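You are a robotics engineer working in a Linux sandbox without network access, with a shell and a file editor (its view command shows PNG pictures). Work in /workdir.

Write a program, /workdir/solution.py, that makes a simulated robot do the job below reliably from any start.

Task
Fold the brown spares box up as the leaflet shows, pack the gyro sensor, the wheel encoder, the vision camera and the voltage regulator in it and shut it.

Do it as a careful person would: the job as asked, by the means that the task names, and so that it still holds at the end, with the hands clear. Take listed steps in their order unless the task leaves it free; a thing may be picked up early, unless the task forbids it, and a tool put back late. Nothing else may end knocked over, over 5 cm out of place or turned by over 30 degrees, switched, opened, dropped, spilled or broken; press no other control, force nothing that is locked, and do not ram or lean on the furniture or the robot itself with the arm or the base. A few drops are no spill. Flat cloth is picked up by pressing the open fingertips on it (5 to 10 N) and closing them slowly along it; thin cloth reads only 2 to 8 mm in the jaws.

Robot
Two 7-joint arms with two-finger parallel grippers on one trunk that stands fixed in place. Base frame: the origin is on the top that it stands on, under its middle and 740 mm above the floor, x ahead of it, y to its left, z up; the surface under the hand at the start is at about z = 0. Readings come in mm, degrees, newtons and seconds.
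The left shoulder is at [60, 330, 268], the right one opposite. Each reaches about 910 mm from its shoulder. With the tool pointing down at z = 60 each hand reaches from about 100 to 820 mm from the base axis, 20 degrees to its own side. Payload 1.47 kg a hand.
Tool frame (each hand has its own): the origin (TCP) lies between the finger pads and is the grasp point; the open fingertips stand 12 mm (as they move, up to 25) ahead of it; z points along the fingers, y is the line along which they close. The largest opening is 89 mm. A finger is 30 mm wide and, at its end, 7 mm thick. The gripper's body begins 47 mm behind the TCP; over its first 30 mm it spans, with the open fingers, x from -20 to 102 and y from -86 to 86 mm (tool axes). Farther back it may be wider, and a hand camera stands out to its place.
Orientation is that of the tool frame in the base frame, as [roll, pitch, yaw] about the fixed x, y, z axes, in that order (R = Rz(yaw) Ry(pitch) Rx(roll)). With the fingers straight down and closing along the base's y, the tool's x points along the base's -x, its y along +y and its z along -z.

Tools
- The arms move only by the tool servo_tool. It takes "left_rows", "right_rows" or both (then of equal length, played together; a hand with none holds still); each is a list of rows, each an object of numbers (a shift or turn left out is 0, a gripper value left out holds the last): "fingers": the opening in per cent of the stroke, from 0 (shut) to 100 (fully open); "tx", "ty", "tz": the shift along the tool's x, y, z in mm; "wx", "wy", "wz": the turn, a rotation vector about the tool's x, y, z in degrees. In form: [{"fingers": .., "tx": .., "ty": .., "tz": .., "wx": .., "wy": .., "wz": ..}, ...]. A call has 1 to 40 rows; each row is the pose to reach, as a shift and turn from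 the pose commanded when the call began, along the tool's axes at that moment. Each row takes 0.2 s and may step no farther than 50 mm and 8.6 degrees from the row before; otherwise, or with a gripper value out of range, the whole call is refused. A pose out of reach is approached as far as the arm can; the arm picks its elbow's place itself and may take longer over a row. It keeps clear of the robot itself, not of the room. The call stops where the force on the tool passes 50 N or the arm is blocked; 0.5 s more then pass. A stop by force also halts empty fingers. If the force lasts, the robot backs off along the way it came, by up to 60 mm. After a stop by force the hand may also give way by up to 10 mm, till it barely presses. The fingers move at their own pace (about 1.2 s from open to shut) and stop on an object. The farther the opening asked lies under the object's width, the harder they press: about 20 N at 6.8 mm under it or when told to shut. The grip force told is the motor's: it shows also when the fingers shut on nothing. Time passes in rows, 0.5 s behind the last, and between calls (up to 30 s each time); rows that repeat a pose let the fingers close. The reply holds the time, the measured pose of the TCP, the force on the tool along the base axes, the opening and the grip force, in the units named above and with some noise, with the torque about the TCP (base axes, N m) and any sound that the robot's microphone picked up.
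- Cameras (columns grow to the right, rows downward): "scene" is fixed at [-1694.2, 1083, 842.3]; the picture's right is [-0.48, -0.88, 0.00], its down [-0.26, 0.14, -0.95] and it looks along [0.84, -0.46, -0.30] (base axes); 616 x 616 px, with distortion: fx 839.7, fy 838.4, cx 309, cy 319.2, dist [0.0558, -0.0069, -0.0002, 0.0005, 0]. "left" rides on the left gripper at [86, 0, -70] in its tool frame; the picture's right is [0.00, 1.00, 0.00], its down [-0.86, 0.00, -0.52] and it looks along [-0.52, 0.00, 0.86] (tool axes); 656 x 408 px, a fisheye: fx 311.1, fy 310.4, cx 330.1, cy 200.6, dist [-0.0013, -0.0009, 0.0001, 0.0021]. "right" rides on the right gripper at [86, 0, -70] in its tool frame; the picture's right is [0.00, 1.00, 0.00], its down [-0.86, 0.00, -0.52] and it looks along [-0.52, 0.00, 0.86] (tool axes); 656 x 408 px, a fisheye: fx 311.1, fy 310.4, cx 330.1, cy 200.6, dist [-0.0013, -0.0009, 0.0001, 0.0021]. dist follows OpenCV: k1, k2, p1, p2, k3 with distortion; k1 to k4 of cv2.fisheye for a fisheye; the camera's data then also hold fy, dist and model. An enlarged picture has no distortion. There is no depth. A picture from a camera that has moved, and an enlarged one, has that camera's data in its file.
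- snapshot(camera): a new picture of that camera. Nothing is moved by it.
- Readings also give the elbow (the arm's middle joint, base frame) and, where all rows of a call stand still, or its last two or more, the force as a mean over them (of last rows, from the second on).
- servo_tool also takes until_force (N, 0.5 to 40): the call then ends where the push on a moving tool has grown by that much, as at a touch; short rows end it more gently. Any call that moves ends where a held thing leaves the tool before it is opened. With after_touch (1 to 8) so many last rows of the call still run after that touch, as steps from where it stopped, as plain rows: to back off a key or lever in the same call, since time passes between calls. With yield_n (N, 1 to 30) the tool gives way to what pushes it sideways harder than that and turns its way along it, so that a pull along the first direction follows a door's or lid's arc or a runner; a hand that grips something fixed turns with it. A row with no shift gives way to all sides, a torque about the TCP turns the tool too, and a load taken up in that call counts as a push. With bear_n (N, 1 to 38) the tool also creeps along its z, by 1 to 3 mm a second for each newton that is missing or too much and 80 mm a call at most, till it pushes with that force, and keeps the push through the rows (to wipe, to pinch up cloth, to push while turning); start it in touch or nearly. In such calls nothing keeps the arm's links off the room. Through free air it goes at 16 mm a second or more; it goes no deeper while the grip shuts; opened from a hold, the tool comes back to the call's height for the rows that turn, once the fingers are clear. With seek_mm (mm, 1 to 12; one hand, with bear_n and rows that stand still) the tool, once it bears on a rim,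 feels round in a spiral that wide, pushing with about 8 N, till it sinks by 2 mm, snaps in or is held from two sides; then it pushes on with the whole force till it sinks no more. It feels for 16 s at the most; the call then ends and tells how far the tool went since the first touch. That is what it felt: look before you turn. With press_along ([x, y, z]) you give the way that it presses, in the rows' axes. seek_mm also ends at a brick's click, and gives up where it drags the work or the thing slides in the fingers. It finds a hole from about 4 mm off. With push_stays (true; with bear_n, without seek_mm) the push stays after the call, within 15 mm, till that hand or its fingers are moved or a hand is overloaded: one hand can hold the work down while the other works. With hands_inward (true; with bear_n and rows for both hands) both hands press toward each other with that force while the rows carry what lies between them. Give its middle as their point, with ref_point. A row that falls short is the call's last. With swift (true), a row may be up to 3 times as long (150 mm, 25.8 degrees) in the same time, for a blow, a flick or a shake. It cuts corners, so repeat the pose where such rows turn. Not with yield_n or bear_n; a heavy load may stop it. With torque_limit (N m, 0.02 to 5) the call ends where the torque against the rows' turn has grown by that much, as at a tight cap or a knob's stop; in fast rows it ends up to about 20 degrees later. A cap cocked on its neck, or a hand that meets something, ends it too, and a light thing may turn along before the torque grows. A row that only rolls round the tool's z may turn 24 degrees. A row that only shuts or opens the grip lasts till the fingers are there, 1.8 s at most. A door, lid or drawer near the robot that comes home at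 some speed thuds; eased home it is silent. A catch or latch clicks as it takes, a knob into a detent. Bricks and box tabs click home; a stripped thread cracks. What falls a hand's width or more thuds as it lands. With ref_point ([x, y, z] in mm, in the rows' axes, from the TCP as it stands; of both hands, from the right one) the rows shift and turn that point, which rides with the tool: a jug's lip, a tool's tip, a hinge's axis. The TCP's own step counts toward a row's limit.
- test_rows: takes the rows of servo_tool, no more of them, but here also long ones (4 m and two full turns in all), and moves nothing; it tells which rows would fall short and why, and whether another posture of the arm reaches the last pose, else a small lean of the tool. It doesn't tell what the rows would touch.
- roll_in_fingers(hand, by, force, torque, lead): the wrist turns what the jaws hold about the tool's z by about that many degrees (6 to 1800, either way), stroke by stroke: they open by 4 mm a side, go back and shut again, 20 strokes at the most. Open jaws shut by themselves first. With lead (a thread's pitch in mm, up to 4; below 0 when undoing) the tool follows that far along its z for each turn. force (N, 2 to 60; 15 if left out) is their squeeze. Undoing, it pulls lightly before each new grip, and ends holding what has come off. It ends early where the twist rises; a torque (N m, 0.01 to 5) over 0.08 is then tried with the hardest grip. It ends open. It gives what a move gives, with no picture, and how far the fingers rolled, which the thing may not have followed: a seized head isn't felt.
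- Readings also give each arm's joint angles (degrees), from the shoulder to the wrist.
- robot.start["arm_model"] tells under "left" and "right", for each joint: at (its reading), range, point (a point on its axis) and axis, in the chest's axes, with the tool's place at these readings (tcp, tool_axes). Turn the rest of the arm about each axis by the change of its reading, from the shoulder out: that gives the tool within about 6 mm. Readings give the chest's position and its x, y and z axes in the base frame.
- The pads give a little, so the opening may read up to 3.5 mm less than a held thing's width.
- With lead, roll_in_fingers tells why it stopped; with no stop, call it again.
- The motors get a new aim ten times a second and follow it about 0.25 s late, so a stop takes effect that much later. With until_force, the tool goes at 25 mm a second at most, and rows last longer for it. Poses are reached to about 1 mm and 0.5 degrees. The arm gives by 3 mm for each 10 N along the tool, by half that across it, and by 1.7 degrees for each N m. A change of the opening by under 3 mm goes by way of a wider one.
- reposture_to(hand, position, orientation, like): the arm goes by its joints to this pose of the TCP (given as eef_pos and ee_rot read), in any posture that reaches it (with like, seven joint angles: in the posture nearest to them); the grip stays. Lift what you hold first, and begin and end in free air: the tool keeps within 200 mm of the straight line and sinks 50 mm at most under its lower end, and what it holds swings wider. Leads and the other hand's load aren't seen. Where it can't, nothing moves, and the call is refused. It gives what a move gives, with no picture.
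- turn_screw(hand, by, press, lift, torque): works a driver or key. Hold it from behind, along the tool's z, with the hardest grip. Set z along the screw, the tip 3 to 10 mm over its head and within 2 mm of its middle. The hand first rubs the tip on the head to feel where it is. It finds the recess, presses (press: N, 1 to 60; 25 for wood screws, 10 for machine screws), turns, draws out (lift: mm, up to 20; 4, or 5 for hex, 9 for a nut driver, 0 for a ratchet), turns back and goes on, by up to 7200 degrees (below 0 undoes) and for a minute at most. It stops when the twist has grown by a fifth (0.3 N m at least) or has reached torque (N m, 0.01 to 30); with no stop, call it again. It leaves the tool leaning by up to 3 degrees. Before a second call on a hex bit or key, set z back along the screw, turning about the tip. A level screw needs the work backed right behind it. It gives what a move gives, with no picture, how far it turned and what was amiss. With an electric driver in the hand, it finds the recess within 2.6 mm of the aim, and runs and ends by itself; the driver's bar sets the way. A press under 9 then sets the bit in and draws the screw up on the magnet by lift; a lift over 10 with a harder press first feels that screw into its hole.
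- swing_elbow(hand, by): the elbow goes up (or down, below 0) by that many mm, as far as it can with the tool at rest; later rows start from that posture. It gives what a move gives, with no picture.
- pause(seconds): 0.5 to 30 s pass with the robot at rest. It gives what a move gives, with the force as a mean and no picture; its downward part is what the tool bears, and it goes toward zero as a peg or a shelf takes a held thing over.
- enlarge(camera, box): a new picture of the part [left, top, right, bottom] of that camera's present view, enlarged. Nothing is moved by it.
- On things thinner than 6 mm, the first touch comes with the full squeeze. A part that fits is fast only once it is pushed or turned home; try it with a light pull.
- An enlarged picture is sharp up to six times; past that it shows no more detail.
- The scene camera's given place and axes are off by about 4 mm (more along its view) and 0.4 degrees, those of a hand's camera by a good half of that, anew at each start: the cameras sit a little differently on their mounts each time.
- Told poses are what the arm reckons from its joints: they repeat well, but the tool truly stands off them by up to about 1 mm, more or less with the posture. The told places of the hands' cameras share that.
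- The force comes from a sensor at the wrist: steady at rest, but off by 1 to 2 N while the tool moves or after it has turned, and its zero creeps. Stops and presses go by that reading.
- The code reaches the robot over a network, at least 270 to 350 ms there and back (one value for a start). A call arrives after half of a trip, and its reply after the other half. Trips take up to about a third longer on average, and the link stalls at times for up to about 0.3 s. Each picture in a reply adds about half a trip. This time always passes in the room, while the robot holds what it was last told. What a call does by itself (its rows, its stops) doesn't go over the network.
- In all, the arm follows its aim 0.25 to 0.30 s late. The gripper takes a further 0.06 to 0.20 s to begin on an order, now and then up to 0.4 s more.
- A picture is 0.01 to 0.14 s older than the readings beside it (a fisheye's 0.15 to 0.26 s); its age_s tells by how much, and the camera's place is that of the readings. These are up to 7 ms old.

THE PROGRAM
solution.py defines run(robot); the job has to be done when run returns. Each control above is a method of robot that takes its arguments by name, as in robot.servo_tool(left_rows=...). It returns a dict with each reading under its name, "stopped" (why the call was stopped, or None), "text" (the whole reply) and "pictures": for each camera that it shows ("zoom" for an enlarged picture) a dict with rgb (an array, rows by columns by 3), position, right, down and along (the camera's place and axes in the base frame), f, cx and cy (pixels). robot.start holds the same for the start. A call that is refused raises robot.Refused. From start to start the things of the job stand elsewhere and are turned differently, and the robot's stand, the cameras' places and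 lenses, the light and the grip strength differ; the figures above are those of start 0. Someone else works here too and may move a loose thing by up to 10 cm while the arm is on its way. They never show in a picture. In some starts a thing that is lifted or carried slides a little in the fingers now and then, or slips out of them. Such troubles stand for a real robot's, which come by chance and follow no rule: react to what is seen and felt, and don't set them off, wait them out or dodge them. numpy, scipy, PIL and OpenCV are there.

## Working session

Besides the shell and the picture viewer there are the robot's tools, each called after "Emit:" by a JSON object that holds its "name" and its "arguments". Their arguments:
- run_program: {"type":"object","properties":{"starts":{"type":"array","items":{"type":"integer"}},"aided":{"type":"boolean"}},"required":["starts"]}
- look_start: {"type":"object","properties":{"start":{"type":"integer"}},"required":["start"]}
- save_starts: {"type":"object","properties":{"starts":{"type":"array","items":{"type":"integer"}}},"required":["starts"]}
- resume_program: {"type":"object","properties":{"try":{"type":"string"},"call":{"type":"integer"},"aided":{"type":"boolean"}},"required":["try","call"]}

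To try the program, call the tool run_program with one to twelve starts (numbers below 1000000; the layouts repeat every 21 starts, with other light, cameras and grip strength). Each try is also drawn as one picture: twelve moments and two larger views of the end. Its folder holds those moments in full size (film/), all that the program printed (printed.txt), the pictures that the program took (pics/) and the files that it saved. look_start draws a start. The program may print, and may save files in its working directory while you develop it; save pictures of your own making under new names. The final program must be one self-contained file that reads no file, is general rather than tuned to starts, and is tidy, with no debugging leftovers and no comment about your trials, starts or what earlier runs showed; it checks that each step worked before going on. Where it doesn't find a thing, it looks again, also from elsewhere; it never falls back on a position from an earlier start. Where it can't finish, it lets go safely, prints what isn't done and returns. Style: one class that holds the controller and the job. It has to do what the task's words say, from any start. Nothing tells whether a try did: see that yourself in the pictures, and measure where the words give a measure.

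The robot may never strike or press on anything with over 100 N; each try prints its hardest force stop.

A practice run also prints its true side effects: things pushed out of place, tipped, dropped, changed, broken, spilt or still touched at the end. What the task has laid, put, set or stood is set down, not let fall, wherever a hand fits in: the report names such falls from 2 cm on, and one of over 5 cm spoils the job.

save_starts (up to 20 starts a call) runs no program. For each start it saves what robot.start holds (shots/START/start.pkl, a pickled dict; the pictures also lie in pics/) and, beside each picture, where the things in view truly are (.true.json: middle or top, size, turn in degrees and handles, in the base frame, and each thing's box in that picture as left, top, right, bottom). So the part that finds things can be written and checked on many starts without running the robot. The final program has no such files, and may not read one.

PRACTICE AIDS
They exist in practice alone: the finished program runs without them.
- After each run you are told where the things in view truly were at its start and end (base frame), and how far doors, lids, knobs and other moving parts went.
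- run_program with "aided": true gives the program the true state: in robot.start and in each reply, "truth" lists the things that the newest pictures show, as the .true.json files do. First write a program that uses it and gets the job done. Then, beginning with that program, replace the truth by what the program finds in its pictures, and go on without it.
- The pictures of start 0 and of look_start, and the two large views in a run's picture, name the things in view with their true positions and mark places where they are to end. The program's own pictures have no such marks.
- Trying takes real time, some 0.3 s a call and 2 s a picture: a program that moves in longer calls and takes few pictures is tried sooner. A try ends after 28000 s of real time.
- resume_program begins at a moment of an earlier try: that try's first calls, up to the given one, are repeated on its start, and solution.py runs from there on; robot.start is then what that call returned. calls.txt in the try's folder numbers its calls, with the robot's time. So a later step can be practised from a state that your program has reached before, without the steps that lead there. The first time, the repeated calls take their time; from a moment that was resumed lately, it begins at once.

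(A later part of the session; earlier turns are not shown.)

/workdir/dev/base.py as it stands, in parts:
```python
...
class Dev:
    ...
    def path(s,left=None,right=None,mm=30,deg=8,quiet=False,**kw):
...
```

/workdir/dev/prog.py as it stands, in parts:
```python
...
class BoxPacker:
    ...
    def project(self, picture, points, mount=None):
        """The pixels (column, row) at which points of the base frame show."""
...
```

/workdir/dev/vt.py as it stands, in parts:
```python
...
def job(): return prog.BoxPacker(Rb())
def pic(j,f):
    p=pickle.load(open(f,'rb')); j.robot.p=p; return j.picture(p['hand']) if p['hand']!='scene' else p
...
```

View /tmp/a.png

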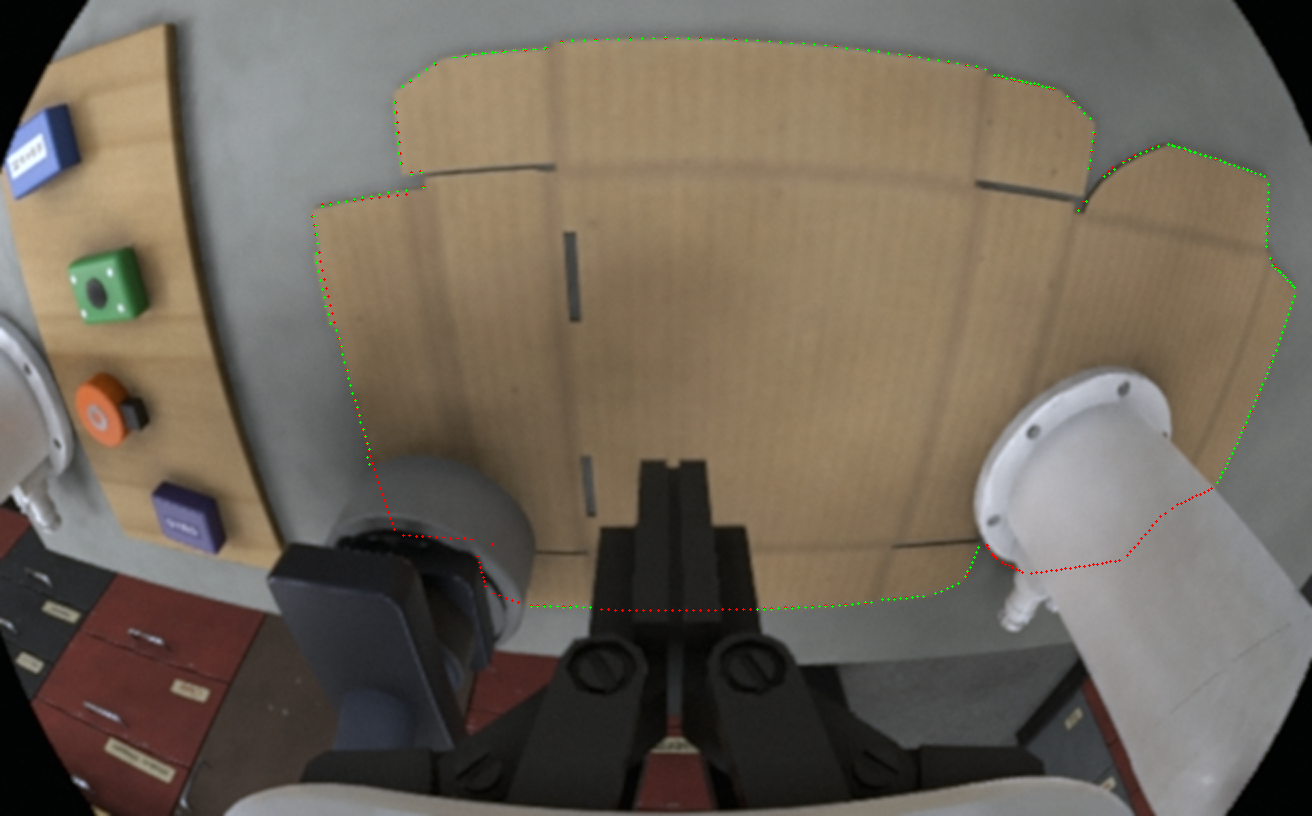

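```bash
cd /workdir; grep -h heard runs/07[01]_*/log.txt | sed -E 's/ [lr] \[.*\[.heard/ heard/' | cut -c1-120 | head -20; cat > /tmp/t2.py <<'E'
import sys; sys.path.insert(0,'/workdir/dev')
from vt import *
for R in ('071_start22','071_start24','070_start4','070_start1','067_start16','063_start9'):
    j=job(); D={}
    for f in sorted(glob.glob(f'/workdir/runs/{R}/v*.pkl')):
        p=pic(j,f)
        if p['hand']=='scene' or 'see_parts' not in p['where']: continue
        hsv=cv2.cvtColor(cv2.GaussianBlur(p['rgb'].astype(np.float32),(0,0),1),cv2.COLOR_RGB2HSV); rest=np.ones(hsv.shape[:2],np.uint8)
        for t in p['truth']:
            if t['name'] in j.PARTS:
                l,w,h=j.PARTS[t['name']]; a=np.radians(t['yaw']); A=np.array([[np.cos(a),np.sin(a),0],[-np.sin(a),np.cos(a),0],[0,0,1]])
                V=np.array([(x*l/2,y*w/2,z*h/2) for x in(1,-1) for y in(1,-1) for z in(1,-1)])
                m=np.zeros(hsv.shape[:2],np.uint8); cv2.fillConvexPoly(m,cv2.convexHull(j.project(p,V*.75@A+t['centre']).astype(np.int32)),1)
                cv2.fillConvexPoly(rest,cv2.convexHull(j.project(p,V*1.6@A+t['centre']).astype(np.int32)),0)
                D.setdefault(t['name'][:4],[]).append(hsv[(m>0)&(hsv[...,1]>.2)])
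        rest[230:]=0; rest[:,:150]=0; rest[:,500:]=0
        D.setdefault('card',[]).append(hsv[(rest>0)&(hsv[...,1]>.25)&(hsv[...,0]<60)&(hsv[...,2]>30)])
    print(R)
    for k,v in D.items():
        v=np.vstack(v); q=[5,50,95] if k!='card' else [.3,50,99.7]; print('  ',k,*[np.percentile(v[:,i]*m,q).round().astype(int) for i,m in((0,1),(1,100),(2,1))],end='')
    print()
E
python /tmp/t2.py
```

```text
191 t478  lock_front:477/fold_front:461 heard: click, click']
191 t481  lock_front:477/fold_front:461 heard: click, click']
198 t495  lock_front:476/fold_front:460 heard: click, click']
202 t503  lock_front:476/fold_front:460 heard: click, click']
071_start22
   gyro [242 243 245] [24 38 44] [ 96 121 145]   whee [16 21 33] [31 69 83] [ 28 158 211]   visi [106 131 134] [23 41 49] [ 70 137 159]   volt [222 224 226] [25 48 59] [ 54 173 206]   card [29 34 37] [27 37 63] [ 33 136 181]
071_start24
   gyro [241 244 244] [24 40 43] [120 141 175]   whee [18 22 32] [24 61 78] [ 51 206 232]   visi [118 131 133] [29 46 51] [ 71 137 170]   volt [221 222 226] [28 56 64] [ 65 166 208]   card [29 35 37] [27 37 61] [ 42 160 206]
070_start4
   gyro [244 245 257] [25 39 44] [ 51 112 145]   whee [14 20 32] [31 66 84] [ 36 183 244]   visi [106 131 132] [26 44 52] [ 52 130 151]   volt [222 223 226] [28 54 61] [ 46 166 195]   card [28 33 36] [27 38 61] [ 35 132 187]
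070_start1
   gyro [242 243 247] [25 38 44] [ 97 133 164]   whee [17 21 32] [27 66 81] [ 37 182 239]   visi [111 132 136] [23 41 50] [ 76 162 181]   volt [221 222 225] [26 50 58] [ 64 206 246]   card [29 35 37] [27 36 58] [ 39 152 213]
067_start16
   gyro [239 242 267] [23 39 44] [ 31 100 131]   whee [14 21 34] [30 59 82] [ 24 143 188]   visi [100 134 139] [26 43 52] [ 46 108 134]   volt [222 223 227] [28 54 62] [ 47 145 175]   card [28 34 39] [27 35 61] [ 32 114 152]
063_start9
   gyro [243 245 250] [26 40 44] [ 84 118 148]   whee [15 21 32] [29 69 83] [ 32 179 232]   visi [108 130 132] [26 43 50] [ 62 134 160]   volt [222 224 229] [26 53 62] [ 53 167 205]   card [28 33 37] [27 37 60] [ 40 144 191]
```

```bash
cd /workdir && wc -l dev/prog.py && ls dev runs | tail -60
```

```text
923 dev/prog.py
031_start16
032_start8
033_start16
034_start16
035_start16
036_start16
037_start16
038_start16
039_start16
040_start16
041_start16
042_start16
043_start16
044_start16
045_start16
046_start16
047_start16
048_start16
049_start16
050_start16
051_start16
052_start16
053_start8
054_start16
054_start8
055_start8
056_start16
056_start8
056_start9
057_start16
057_start8
057_start9
058_start16
059_start16
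060_start16
061_start16
062_start16
063_start1
063_start24
063_start8
063_start9
064_start8
065_start1
065_start16
065_start24
065_start8
066_start8
067_start1
067_start16
067_start24
067_start8
068_start24
069_start24
070_start1
070_start24
070_start4
070_start8
071_start22
071_start24
071_start8
```

```bash
cd /workdir && sed -n 1,420p dev/prog.py
```

```text
"""Fold the brown spares box, pack the four parts in it and shut it."""
import re

import cv2
import numpy as np
from scipy.ndimage import gaussian_filter1d, map_coordinates
from scipy.optimize import least_squares
from scipy.spatial import ConvexHull
from scipy.spatial.transform import Rotation
from scipy.special import cosdg as cos, sindg as sin


class BoxPacker:
    """The controller and the job.

    Lengths are in mm and angles in degrees. The box frame has its origin on the table under the middle of the
    base, u across the box away from the robot, v toward the lid and z up. A waypoint is (position of the TCP,
    rotation of the tool, opening); None keeps what was.
    """

    SHOULDERS = {'left': np.array([60., 330.]), 'right': np.array([60., -330.])}
    WAIT = [(None, None, None)] * 3

    # Creases of the blank and sizes of its panels.
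    SIDE_U, WALL_V, EAR_V, WING_U = 91.5, 81.5, 78.4, 86.5
    SIDE, WALL, STRIP, LID, HALF_CARD = 46.5, 47.0, 99.2, 153.0, 1.5

    CARD_TINT = 0.27

    # Length, width and height of the parts, and where each goes in the box (u, v).
    PARTS = {'gyro sensor': (44, 36, 16), 'wheel encoder': (51, 40, 16),
             'vision camera': (46, 34, 17), 'voltage regulator': (50, 32, 16)}
    SLOTS = [(39, 33), (-39, 33), (39, -29), (-39, -29)]

    # Where the box is worked on, so that the hands clear the mast and the arms' columns:
    # (x, y) with the lid toward -y. With the lid toward +y they are mirrored.
    FAR_SIDE_PLACE = (143, -160)
    NEAR_SIDE_PLACE = (200, -128)
    EAR_PLACES = {(1, -1): (203, -128), (-1, -1): (220, -138), (1, 1): (206, -10), (-1, 1): (220, -5)}
    FRONT_PLACE = (205, -125)
    LID_PLACE = (203, 4)
    PACK_PLACE = (215, -85)
    SHUT_PLACE = (198, -5)

    def __init__(self, robot):
        self.robot = robot
        self.reply = robot.start
        self.aim = {hand: self.pose(hand) for hand in self.SHOULDERS}
        self.tare = {hand: np.zeros(3) for hand in self.SHOULDERS}
        self.mounts = {hand: np.zeros(6) for hand in self.SHOULDERS}
        self.greys = {}
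        self.panels = self.cut_blank()
        self.bends = dict.fromkeys(self.panels, 0.0)
        self.box = np.zeros(3)
        self.parts = {}
        self.lid_side = -1
        self.front, self.back = 'left', 'right'

    # ------------------------------------------------------------------ geometry

    @staticmethod
    def unit(vector):
        return np.asarray(vector, float) / np.linalg.norm(vector)

    @staticmethod
    def heading(vector):
        return np.degrees(np.arctan2(vector[1], vector[0]))

    @staticmethod
    def wrap(angle):
        return (angle + 180) % 360 - 180

    def tool_axes(self, along, camera):
        """The rotation of a tool that points `along` with its camera toward `camera`."""
        z = self.unit(along)
        x = self.unit(camera - z * np.dot(camera, z))
        return np.column_stack([x, np.cross(z, x), z])

    def box_axes(self, box=None):
        yaw = (self.box if box is None else box)[2]
        return np.array([[cos(yaw), -sin(yaw), 0], [sin(yaw), cos(yaw), 0], [0, 0, 1]]) * [1, self.lid_side, 1]

    def to_base(self, points, box=None):
        x, y, _ = self.box if box is None else box
        return np.asarray(points, float) @ self.box_axes(box).T + [x, y, 0]

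    def to_box(self, points):
        return (np.asarray(points, float) - [*self.box[:2], 0]) @ self.box_axes()

    @staticmethod
    def reach(opening):
        """How far the fingertips stand ahead of the TCP."""
        return np.sqrt(55 ** 2 - (opening / 2 - 9) ** 2) - 29.26

    def pad_offset(self, rotation, opening, side):
        """From the TCP to the end of the pad of the finger on that side (u, v)."""
        across = rotation[:, 1] * np.sign(rotation[:, 1] @ self.box_axes() @ [*side, 0])
        return rotation[:, 2] * self.reach(opening) + across * opening / 2

    def at(self, point, camera, opening=0, lean=(0, 0), pad=None):
        """The waypoint that puts the fingertips, or the pad on the side `pad`, at a point of the box frame.

        `camera` is the heading of the hand's camera; the hand's body leans toward +u and +v by `lean`.
        """
        axes = self.box_axes()
        rotation = self.tool_axes(-axes @ [*np.tan(np.radians(lean)), 1], axes @ [cos(camera), sin(camera), 0])
        offset = 25 * rotation[:, 2] if pad is None else self.pad_offset(rotation, opening, pad)
        return self.to_base(point) - offset, rotation, opening

    def on_lid(self, wall, crease, along, outside=0):
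        """(v, z) of a point of the lid, with the back wall and the lid's crease at these angles."""
        slope = wall + crease
        return (self.WALL_V + self.WALL * cos(wall) + along * cos(slope) + outside * sin(slope),
                self.HALF_CARD + self.WALL * sin(wall) + along * sin(slope) - outside * cos(slope))

    def away(self, hand):
        """The heading along the box that turns a hand's camera away from its own shoulder."""
        return 90 if hand == self.front else -90

    # ------------------------------------------------------------------ readings and moves

    def pose(self, hand):
        turn = Rotation.from_euler('xyz', self.reply[hand + '_ee_rot'], degrees=True)
        return np.array(self.reply[hand + '_eef_pos'], float), turn.as_matrix()

    def width(self, hand):
        return self.reply[hand + '_gripper_width']

    def force(self, hand):
        """The force on a tool, in the box's axes."""
        return (self.reply[hand + '_wrist_force'] - self.tare[hand]) @ self.box_axes()

    def pad_place(self, hand, side):
        position, rotation = self.pose(hand)
        return self.to_box(position + self.pad_offset(rotation, self.width(hand), side))

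    @staticmethod
    def require(fact, complaint):
        if not fact:
            raise RuntimeError(complaint)

    def split(self, paths, mm, deg):
        """Cut the hands' paths into equally many steps of at most `mm` and `deg`."""
        steps = {hand: [] for hand in paths}
        now = {hand: self.aim[hand] for hand in paths}
        for index in range(max(map(len, paths.values()))):
            legs, count = {}, 1
            for hand, path in paths.items():
                position, rotation, opening = (path[index:] + self.WAIT)[0]
                start, turned = now[hand]
                now[hand] = (start if position is None else position, turned if rotation is None else rotation)
                shift, turn = now[hand][0] - start, Rotation.from_matrix(turned.T @ now[hand][1]).as_rotvec()
                legs[hand] = start, turned, shift, turn, opening
                count = max(count, np.linalg.norm(shift) / mm, np.degrees(np.linalg.norm(turn)) / deg)
            for share in np.linspace(0, 1, int(np.ceil(count)) + 1)[1:]:
                for hand, (start, turned, shift, turn, opening) in legs.items():
                    rotation = turned @ Rotation.from_rotvec(turn * share).as_matrix()
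                    steps[hand].append((start + shift * share, rotation, opening))
        return steps

    def rows(self, hand, waypoints):
        """Waypoints as rows of servo_tool, from the pose last commanded."""
        start, turned = self.aim[hand]
        rows = []
        for position, rotation, opening in waypoints:
            turn = Rotation.from_matrix(turned.T @ rotation).as_rotvec(degrees=True)
            row = dict(zip(('tx', 'ty', 'tz', 'wx', 'wy', 'wz'), map(float, [*(position - start) @ turned, *turn])))
            if opening is not None:
                row['fingers'] = float(np.clip(opening / 0.89, 0, 100))
            rows.append(row)
        return rows

    def move_both(self, paths, mm=30, deg=8, **options):
        """Play the hands' paths together. Returns whether the touch asked for by until_force came."""
        steps = self.split(paths, mm, deg)
        while any(steps.values()):
            rows = {hand + '_rows': self.rows(hand, path[:40]) for hand, path in steps.items()}
            self.reply = self.robot.servo_tool(**rows, **options)
            stop = self.reply['stopped'] or ''
            short = re.search(r'.*out of reach.*', self.reply['text'])
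            for hand, path in steps.items():
                self.aim[hand] = self.pose(hand) if stop or short else path[:40][-1][:2]
            self.require(not short, short and short[0])
            if 'held thing' in stop:
                done = int(re.search(r'row (\d+)', stop)[1]) - 1
                steps = self.split({hand: path[done:] for hand, path in steps.items()}, max(mm, 20), 8)
            elif stop:
                self.require('as was asked' in stop, stop)
                return True
            else:
                steps = {hand: path[40:] for hand, path in steps.items()}
        return False

    def move(self, hand, path, mm=30, deg=8, **options):
        return self.move_both({hand: path}, mm, deg, **options)

    def shifted(self, hand, shift, opening=None):
        """The waypoint that lies `shift` (box axes) from the pose last commanded."""
        position, rotation = self.aim[hand]
        return position + self.box_axes() @ shift, rotation, opening

    def rise(self, hand, height, opening=None):
        """Straight up till the fingertips are at that height."""
        position, rotation = self.aim[hand]
        self.move(hand, [self.shifted(hand, [0, 0, max(0, height - position[2] - 25 * rotation[2, 2])], opening)]
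                  + self.WAIT[:1])
        self.aim[hand] = self.pose(hand)

    def wrist_angles(self, hand, waypoint):
        """The heading of the wrist from the shoulder, and of the camera from that heading."""
        position, rotation = waypoint[:2]
        outward = self.heading((position - 247 * rotation[:, 2])[:2] - self.SHOULDERS[hand])
        return outward, self.wrap(self.heading(rotation[:, 0]) - outward)

    def route(self, hand, waypoints):
        """Fill in a path so that the wrist never rolls through its stop, where the camera faces the shoulder."""
        path, last = [], self.aim[hand]
        for waypoint in waypoints:
            (outward0, roll0), (outward1, roll1) = self.wrist_angles(hand, last), self.wrist_angles(hand, waypoint)
            swing = self.wrap(outward1 - outward0) + roll1 - roll0
            swung = Rotation.from_euler('z', swing, degrees=True).as_matrix() @ last[1]
            rest = Rotation.from_matrix(swung.T @ waypoint[1]).as_rotvec()
            for share in np.linspace(0, 1, 2 + int(abs(swing) / 60))[1:]:
                rotation = (Rotation.from_euler('z', swing * share, degrees=True).as_matrix() @ last[1]
                            @ Rotation.from_rotvec(rest * share).as_matrix())
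                path.append((last[0] + (waypoint[0] - last[0]) * share, rotation, waypoint[2]))
            last = waypoint
        return path

    def travel(self, hand, *waypoints):
        """Go through free air, where the force sensor shows its zero."""
        self.move(hand, self.route(hand, waypoints) + self.WAIT, mm=40)
        self.aim[hand] = self.pose(hand)
        self.tare[hand] = np.array(self.reply[hand + '_wrist_force'])

    def reposture(self, hand, waypoint):
        """Go through free air by the joints, into the plain posture with the elbow up."""
        outward, roll = self.wrist_angles(hand, waypoint)
        sense = -1 if hand == 'left' else 1
        self.reply = self.robot.reposture_to(
            hand=hand, position=waypoint[0].tolist(),
            orientation=Rotation.from_matrix(waypoint[1]).as_euler('xyz', degrees=True).tolist(),
            like=[float(sense * outward), -20, 0, 140, 0, 60, float(-sense * roll)])
        self.aim[hand] = self.pose(hand)

    def parking(self, hand):
        """A waypoint high up on the hand's own side, out of the other arm's way."""
        return np.array([305, self.SHOULDERS[hand][1], 300]), self.tool_axes([0, 0, -1], [1, 0, 0]), None

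    def park(self, *hands):
        for hand in hands:
            if np.linalg.norm(self.aim[hand][0] - self.parking(hand)[0]) < 10:
                continue
            self.rise(hand, 110)
            if abs(self.reply[hand + '_joint angles'][2]) > 90:
                self.rise(hand, 280)
                self.reposture(hand, self.parking(hand))
            else:
                self.travel(hand, self.parking(hand))

    # ------------------------------------------------------------------ seeing the box

    @staticmethod
    def cut_blank():
        """The panels as they lie flat: name -> (parent, the crease's nearest point to the middle, outline)."""

        def across(*corners):
            return [*corners, *((-u, v) for u, v in corners[::-1])]

        panels = {
            'base': (None, (0, 1), across((91.5, -81.5), (91.5, 81.5))),
            'front wall': ('base', (0, -81.5), across((93, -81.5), (93, -128.5))),
            'wall top': ('front wall', (0, -128.5), across((88.5, -128.5), (88.5, -135.5))),
            'inner wall': ('wall top', (0, -135.5), across((86, -135.5), (86, -181.5))),
            'back wall': ('base', (0, 81.5), across((93, 81.5), (93, 128.5))),
            'lid': ('back wall', (0, 128.5), across((88, 128.5), (88, 281.5))),
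            'flap': ('lid', (0, 281.5), across((82.5, 281.5), (70, 319.5)))}
        for side, word in ((1, 'far '), (-1, 'near ')):
            for name, parent, crease, outline in (
                    ('side', 'base', (91.5, 0), [(91.5, -80), (138, -80), (138, 80), (91.5, 80)]),
                    ('front ear', word + 'side', (0, -78.4),
                     [(95, -78.4), (136, -78.4), (136, -118.4), (126, -138.4), (95, -138.4)]),
                    ('back ear', word + 'side', (0, 78.4), [(95, 78.4), (136, 78.4), (136, 112), (126, 132), (95, 132)]),
                    ('wing', 'lid', (86.5, 0), [(86.5, 134), (95, 135), (103, 141), (111, 150), (125.7, 176),
                                                (125.7, 259), (86.5, 274.5)])):
                panels[word + name] = parent, np.multiply(crease, (side, 1)), np.multiply(outline, (side, 1))
        return panels

    def fold_model(self, bends):
        """For each panel, the matrix that takes its points from where they lie flat to where they stand."""
        frames = {None: np.eye(4)}
        for (name, (parent, crease, _)), angle in zip(self.panels.items(), bends):
            out, up = self.unit([*crease, 0]), np.array([0, 0, 1])
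            frame = np.eye(4)
            frame[:3, :3] += ((cos(angle) - 1) * (np.outer(out, out) + np.outer(up, up))
                              + sin(angle) * (np.outer(up, out) - np.outer(out, up)))
            frame[:3, 3] = (np.eye(3) - frame[:3, :3]) @ [*crease, self.HALF_CARD]
            frames[name] = frames[parent] @ frame
        return np.array([frames[name][:3] for name in self.panels])

    def picture(self, hand):
        """A picture of a hand's camera, rid of its colour cast; `brown` is high on card and zero on grey."""
        picture = dict(self.robot.snapshot(camera=hand)['pictures'][hand], hand=hand)
        rgb = picture['rgb'] + 2.0
        grey = self.greys.setdefault(hand, np.median((rgb / rgb[..., 1:2])[rgb[..., 1] > 50], axis=0))
        rgb /= grey
        return dict(picture, rgb=rgb, brown=rgb[..., 0] - rgb[..., 2], light=(rgb[..., 0] + rgb[..., 2]) / 2 + 8,
                    axes=np.array([picture['right'], picture['down'], picture['along']]))

    def eye(self, picture):
        return picture['position'] + self.mounts[picture['hand']][:3] @ picture['axes']

    def project(self, picture, points, mount=None):
        """The pixels (column, row) at which points of the base frame show."""
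        mount = self.mounts[picture['hand']] if mount is None else mount
        local = (points - picture['position']) @ picture['axes'].T - mount[:3]
        local = local @ Rotation.from_rotvec(mount[3:], degrees=True).as_matrix()
        radius = np.linalg.norm(local[..., :2], axis=-1, keepdims=True) + 1e-9
        angle = np.minimum(np.arctan2(radius, local[..., 2:]), 1.5)
        angle = angle * np.polyval([*picture['dist'][::-1], 1], angle ** 2)
        return local[..., :2] / radius * angle * [picture['f'], picture['fy']] + [picture['cx'], picture['cy']]

    @staticmethod
    def sample(image, pixels):
        return map_coordinates(image, [pixels[..., 1], pixels[..., 0]], order=1, cval=np.nan)

    def silhouette(self, picture):
        """Points on the box's outline as the camera should see it: their panels, their flat places, the way out."""
        frames, eye = self.fold_model(self.bends.values()), self.to_box(self.eye(picture))
        rows, solids = [], []
        for index, (_, _, outline) in enumerate(self.panels.values()):
            faces = np.array([[(*corner, z, 1) for corner in outline] for z in (0, 3)])
            solids.append(ConvexHull(np.vstack(faces) @ frames[index].T).equations)
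            for start, end in zip(np.vstack(faces), np.vstack(np.roll(faces, 1, axis=1))):
                shares = np.linspace(0, 1, 2 + int(np.linalg.norm(end - start) / 4))[1:-1]
                rows += [(index, start + (end - start) * share, end - start) for share in shares]
        panel, flat, along = map(np.array, zip(*rows))
        rays = np.einsum('nij,nj->ni', frames[panel], flat) - eye
        out = np.cross(rays, np.einsum('nij,nj->ni', frames[panel], along))
        out /= np.linalg.norm(out, axis=1, keepdims=True)
        beside = rays + np.reshape([0.1, 2, 5, -0.1, -2, -5], (2, 3, 1, 1)) * out
        free = np.ones((2, len(rays)), bool)
        for solid in solids:
            slope = beside @ solid[:, :3].T + 1e-9
            depth = -(solid @ [*eye, 1]) / slope
            hit = np.where(slope < 0, depth, 0).max(axis=-1) < np.where(slope > 0, depth, np.inf).min(axis=-1)
            free &= ~hit.any(axis=1)
        keep = free[0] != free[1]
        return panel[keep], flat[keep], np.where(free[0, :, None], out, -out)[keep]

    def find_edges(self, picture, reach):
        """Match the outline with steps from card to background, `reach` mm from it at most.

        Returns the matched points (panels, flat places, pixels, mm outward per pixel) and how many were in plain view.
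        """
        panel, flat, out = self.silhouette(picture)
        points = np.einsum('nij,nj->ni', self.fold_model(self.bends.values())[panel], flat)
        pixels = self.project(picture, self.to_base(points))
        normal = self.project(picture, self.to_base(points + out)) - pixels
        scale = np.linalg.norm(normal, axis=1, keepdims=True) + 1e-9
        normal /= scale
        offsets = np.arange(-40, 40, 0.25)
        lines = pixels[:, None] + normal[:, None] * offsets[:, None]
        fall = -gaussian_filter1d(self.sample(picture['brown'], lines), 4, axis=1, order=1)
        fall = np.nan_to_num(fall) * np.exp(-(offsets / (reach * scale + 1)) ** 4)
        found = pixels + normal * offsets[fall.argmax(axis=1), None]
        brown, light = (self.sample(picture[layer], found + normal * [[[-3]], [[3]]]) for layer in ('brown', 'light'))
        tint = brown / light
        good = (tint[0] > self.CARD_TINT) & (tint[1] < 0.5 * tint[0]) & (light[1] > 0.35 * light[0])
        plain = self.sample(picture['light'], pixels + 3 * normal) > 0.4 * np.median(picture['light'][:250])
        return (panel[good], flat[good], found[good], (normal / scale)[good]), (plain | good).sum()

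    def fit_box(self, pictures, reaches, slack=(30, 4), calibrate=False):
        """Fit the box's place and bends, and on request the cameras' mounts, to the outline in the pictures.

        `slack` tells how far place and bends may be off. Returns the share of the outline that was met.
        """
        count = 3 + len(self.bends)
        state = prior = np.r_[self.box, list(self.bends.values()), self.mounts['left'], self.mounts['right']]
        spread = np.r_[slack[0], slack[0], slack[0] / 2, np.where(prior[3:count], slack[1], 0),
                       np.tile(np.repeat([2.5, 0.3], 3), 2) * calibrate]
        free = spread > 0

        def misses(shift):
            trial = prior.copy()
            trial[free] += shift * spread[free]
            frames, mounts = self.fold_model(trial[3:count]), dict(zip(self.mounts, trial[count:].reshape(2, 6)))
            errors = []
            for picture, ((panel, flat, found, normal), _) in zip(pictures, edges):
                points = self.to_base(np.einsum('nij,nj->ni', frames[panel], flat), trial[:3])
                errors.append(((self.project(picture, points, mounts[picture['hand']]) - found) * normal).sum(axis=1))
            return np.concatenate(errors)

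        def costs(shift):
            errors = misses(shift)
            return np.r_[errors / np.sqrt(1 + (3 * errors / reach) ** 2), shift]

        best = np.zeros(free.sum())
        for reach in reaches:
            edges = [self.find_edges(picture, reach) for picture in pictures]
            best = least_squares(costs, best, max_nfev=12).x
            state = prior.copy()
            state[free] += best * spread[free]
            self.box, self.bends = state[:3], dict(zip(self.panels, state[3:count]))
            self.mounts = dict(zip(self.mounts, state[count:].reshape(2, 6)))
        return (np.abs(misses(best)) < 1.5).sum() / max(30, sum(plain for _, plain in edges))

    def search_box(self, pictures, lid_sides):
        """Find the box roughly, anywhere before the robot: where its outline has card inside and none outside."""
        grid = np.mgrid[0:330:10, -300:301:10, 0:1].reshape(3, -1).T
        panel, flat, out = self.silhouette(dict(pictures[0], position=self.to_base([0, 0, 3000])))
        points = np.einsum('nij,nj->ni', self.fold_model(self.bends.values())[panel], flat)
        probes = (points + out * [[[-12]], [[12]]])[:, ::5]
        masks = [1.0 * (picture['brown'] > self.CARD_TINT * picture['light']) for picture in pictures]
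        trials = []
        for self.lid_side in lid_sides:
            for yaw in range(-35, 36, 5):
                places, score = self.to_base(probes, (0, 0, yaw))[:, None] + grid[:, None], 0
                for picture, mask in zip(pictures, masks):
                    inside, outside = self.sample(mask, self.project(picture, places))
```

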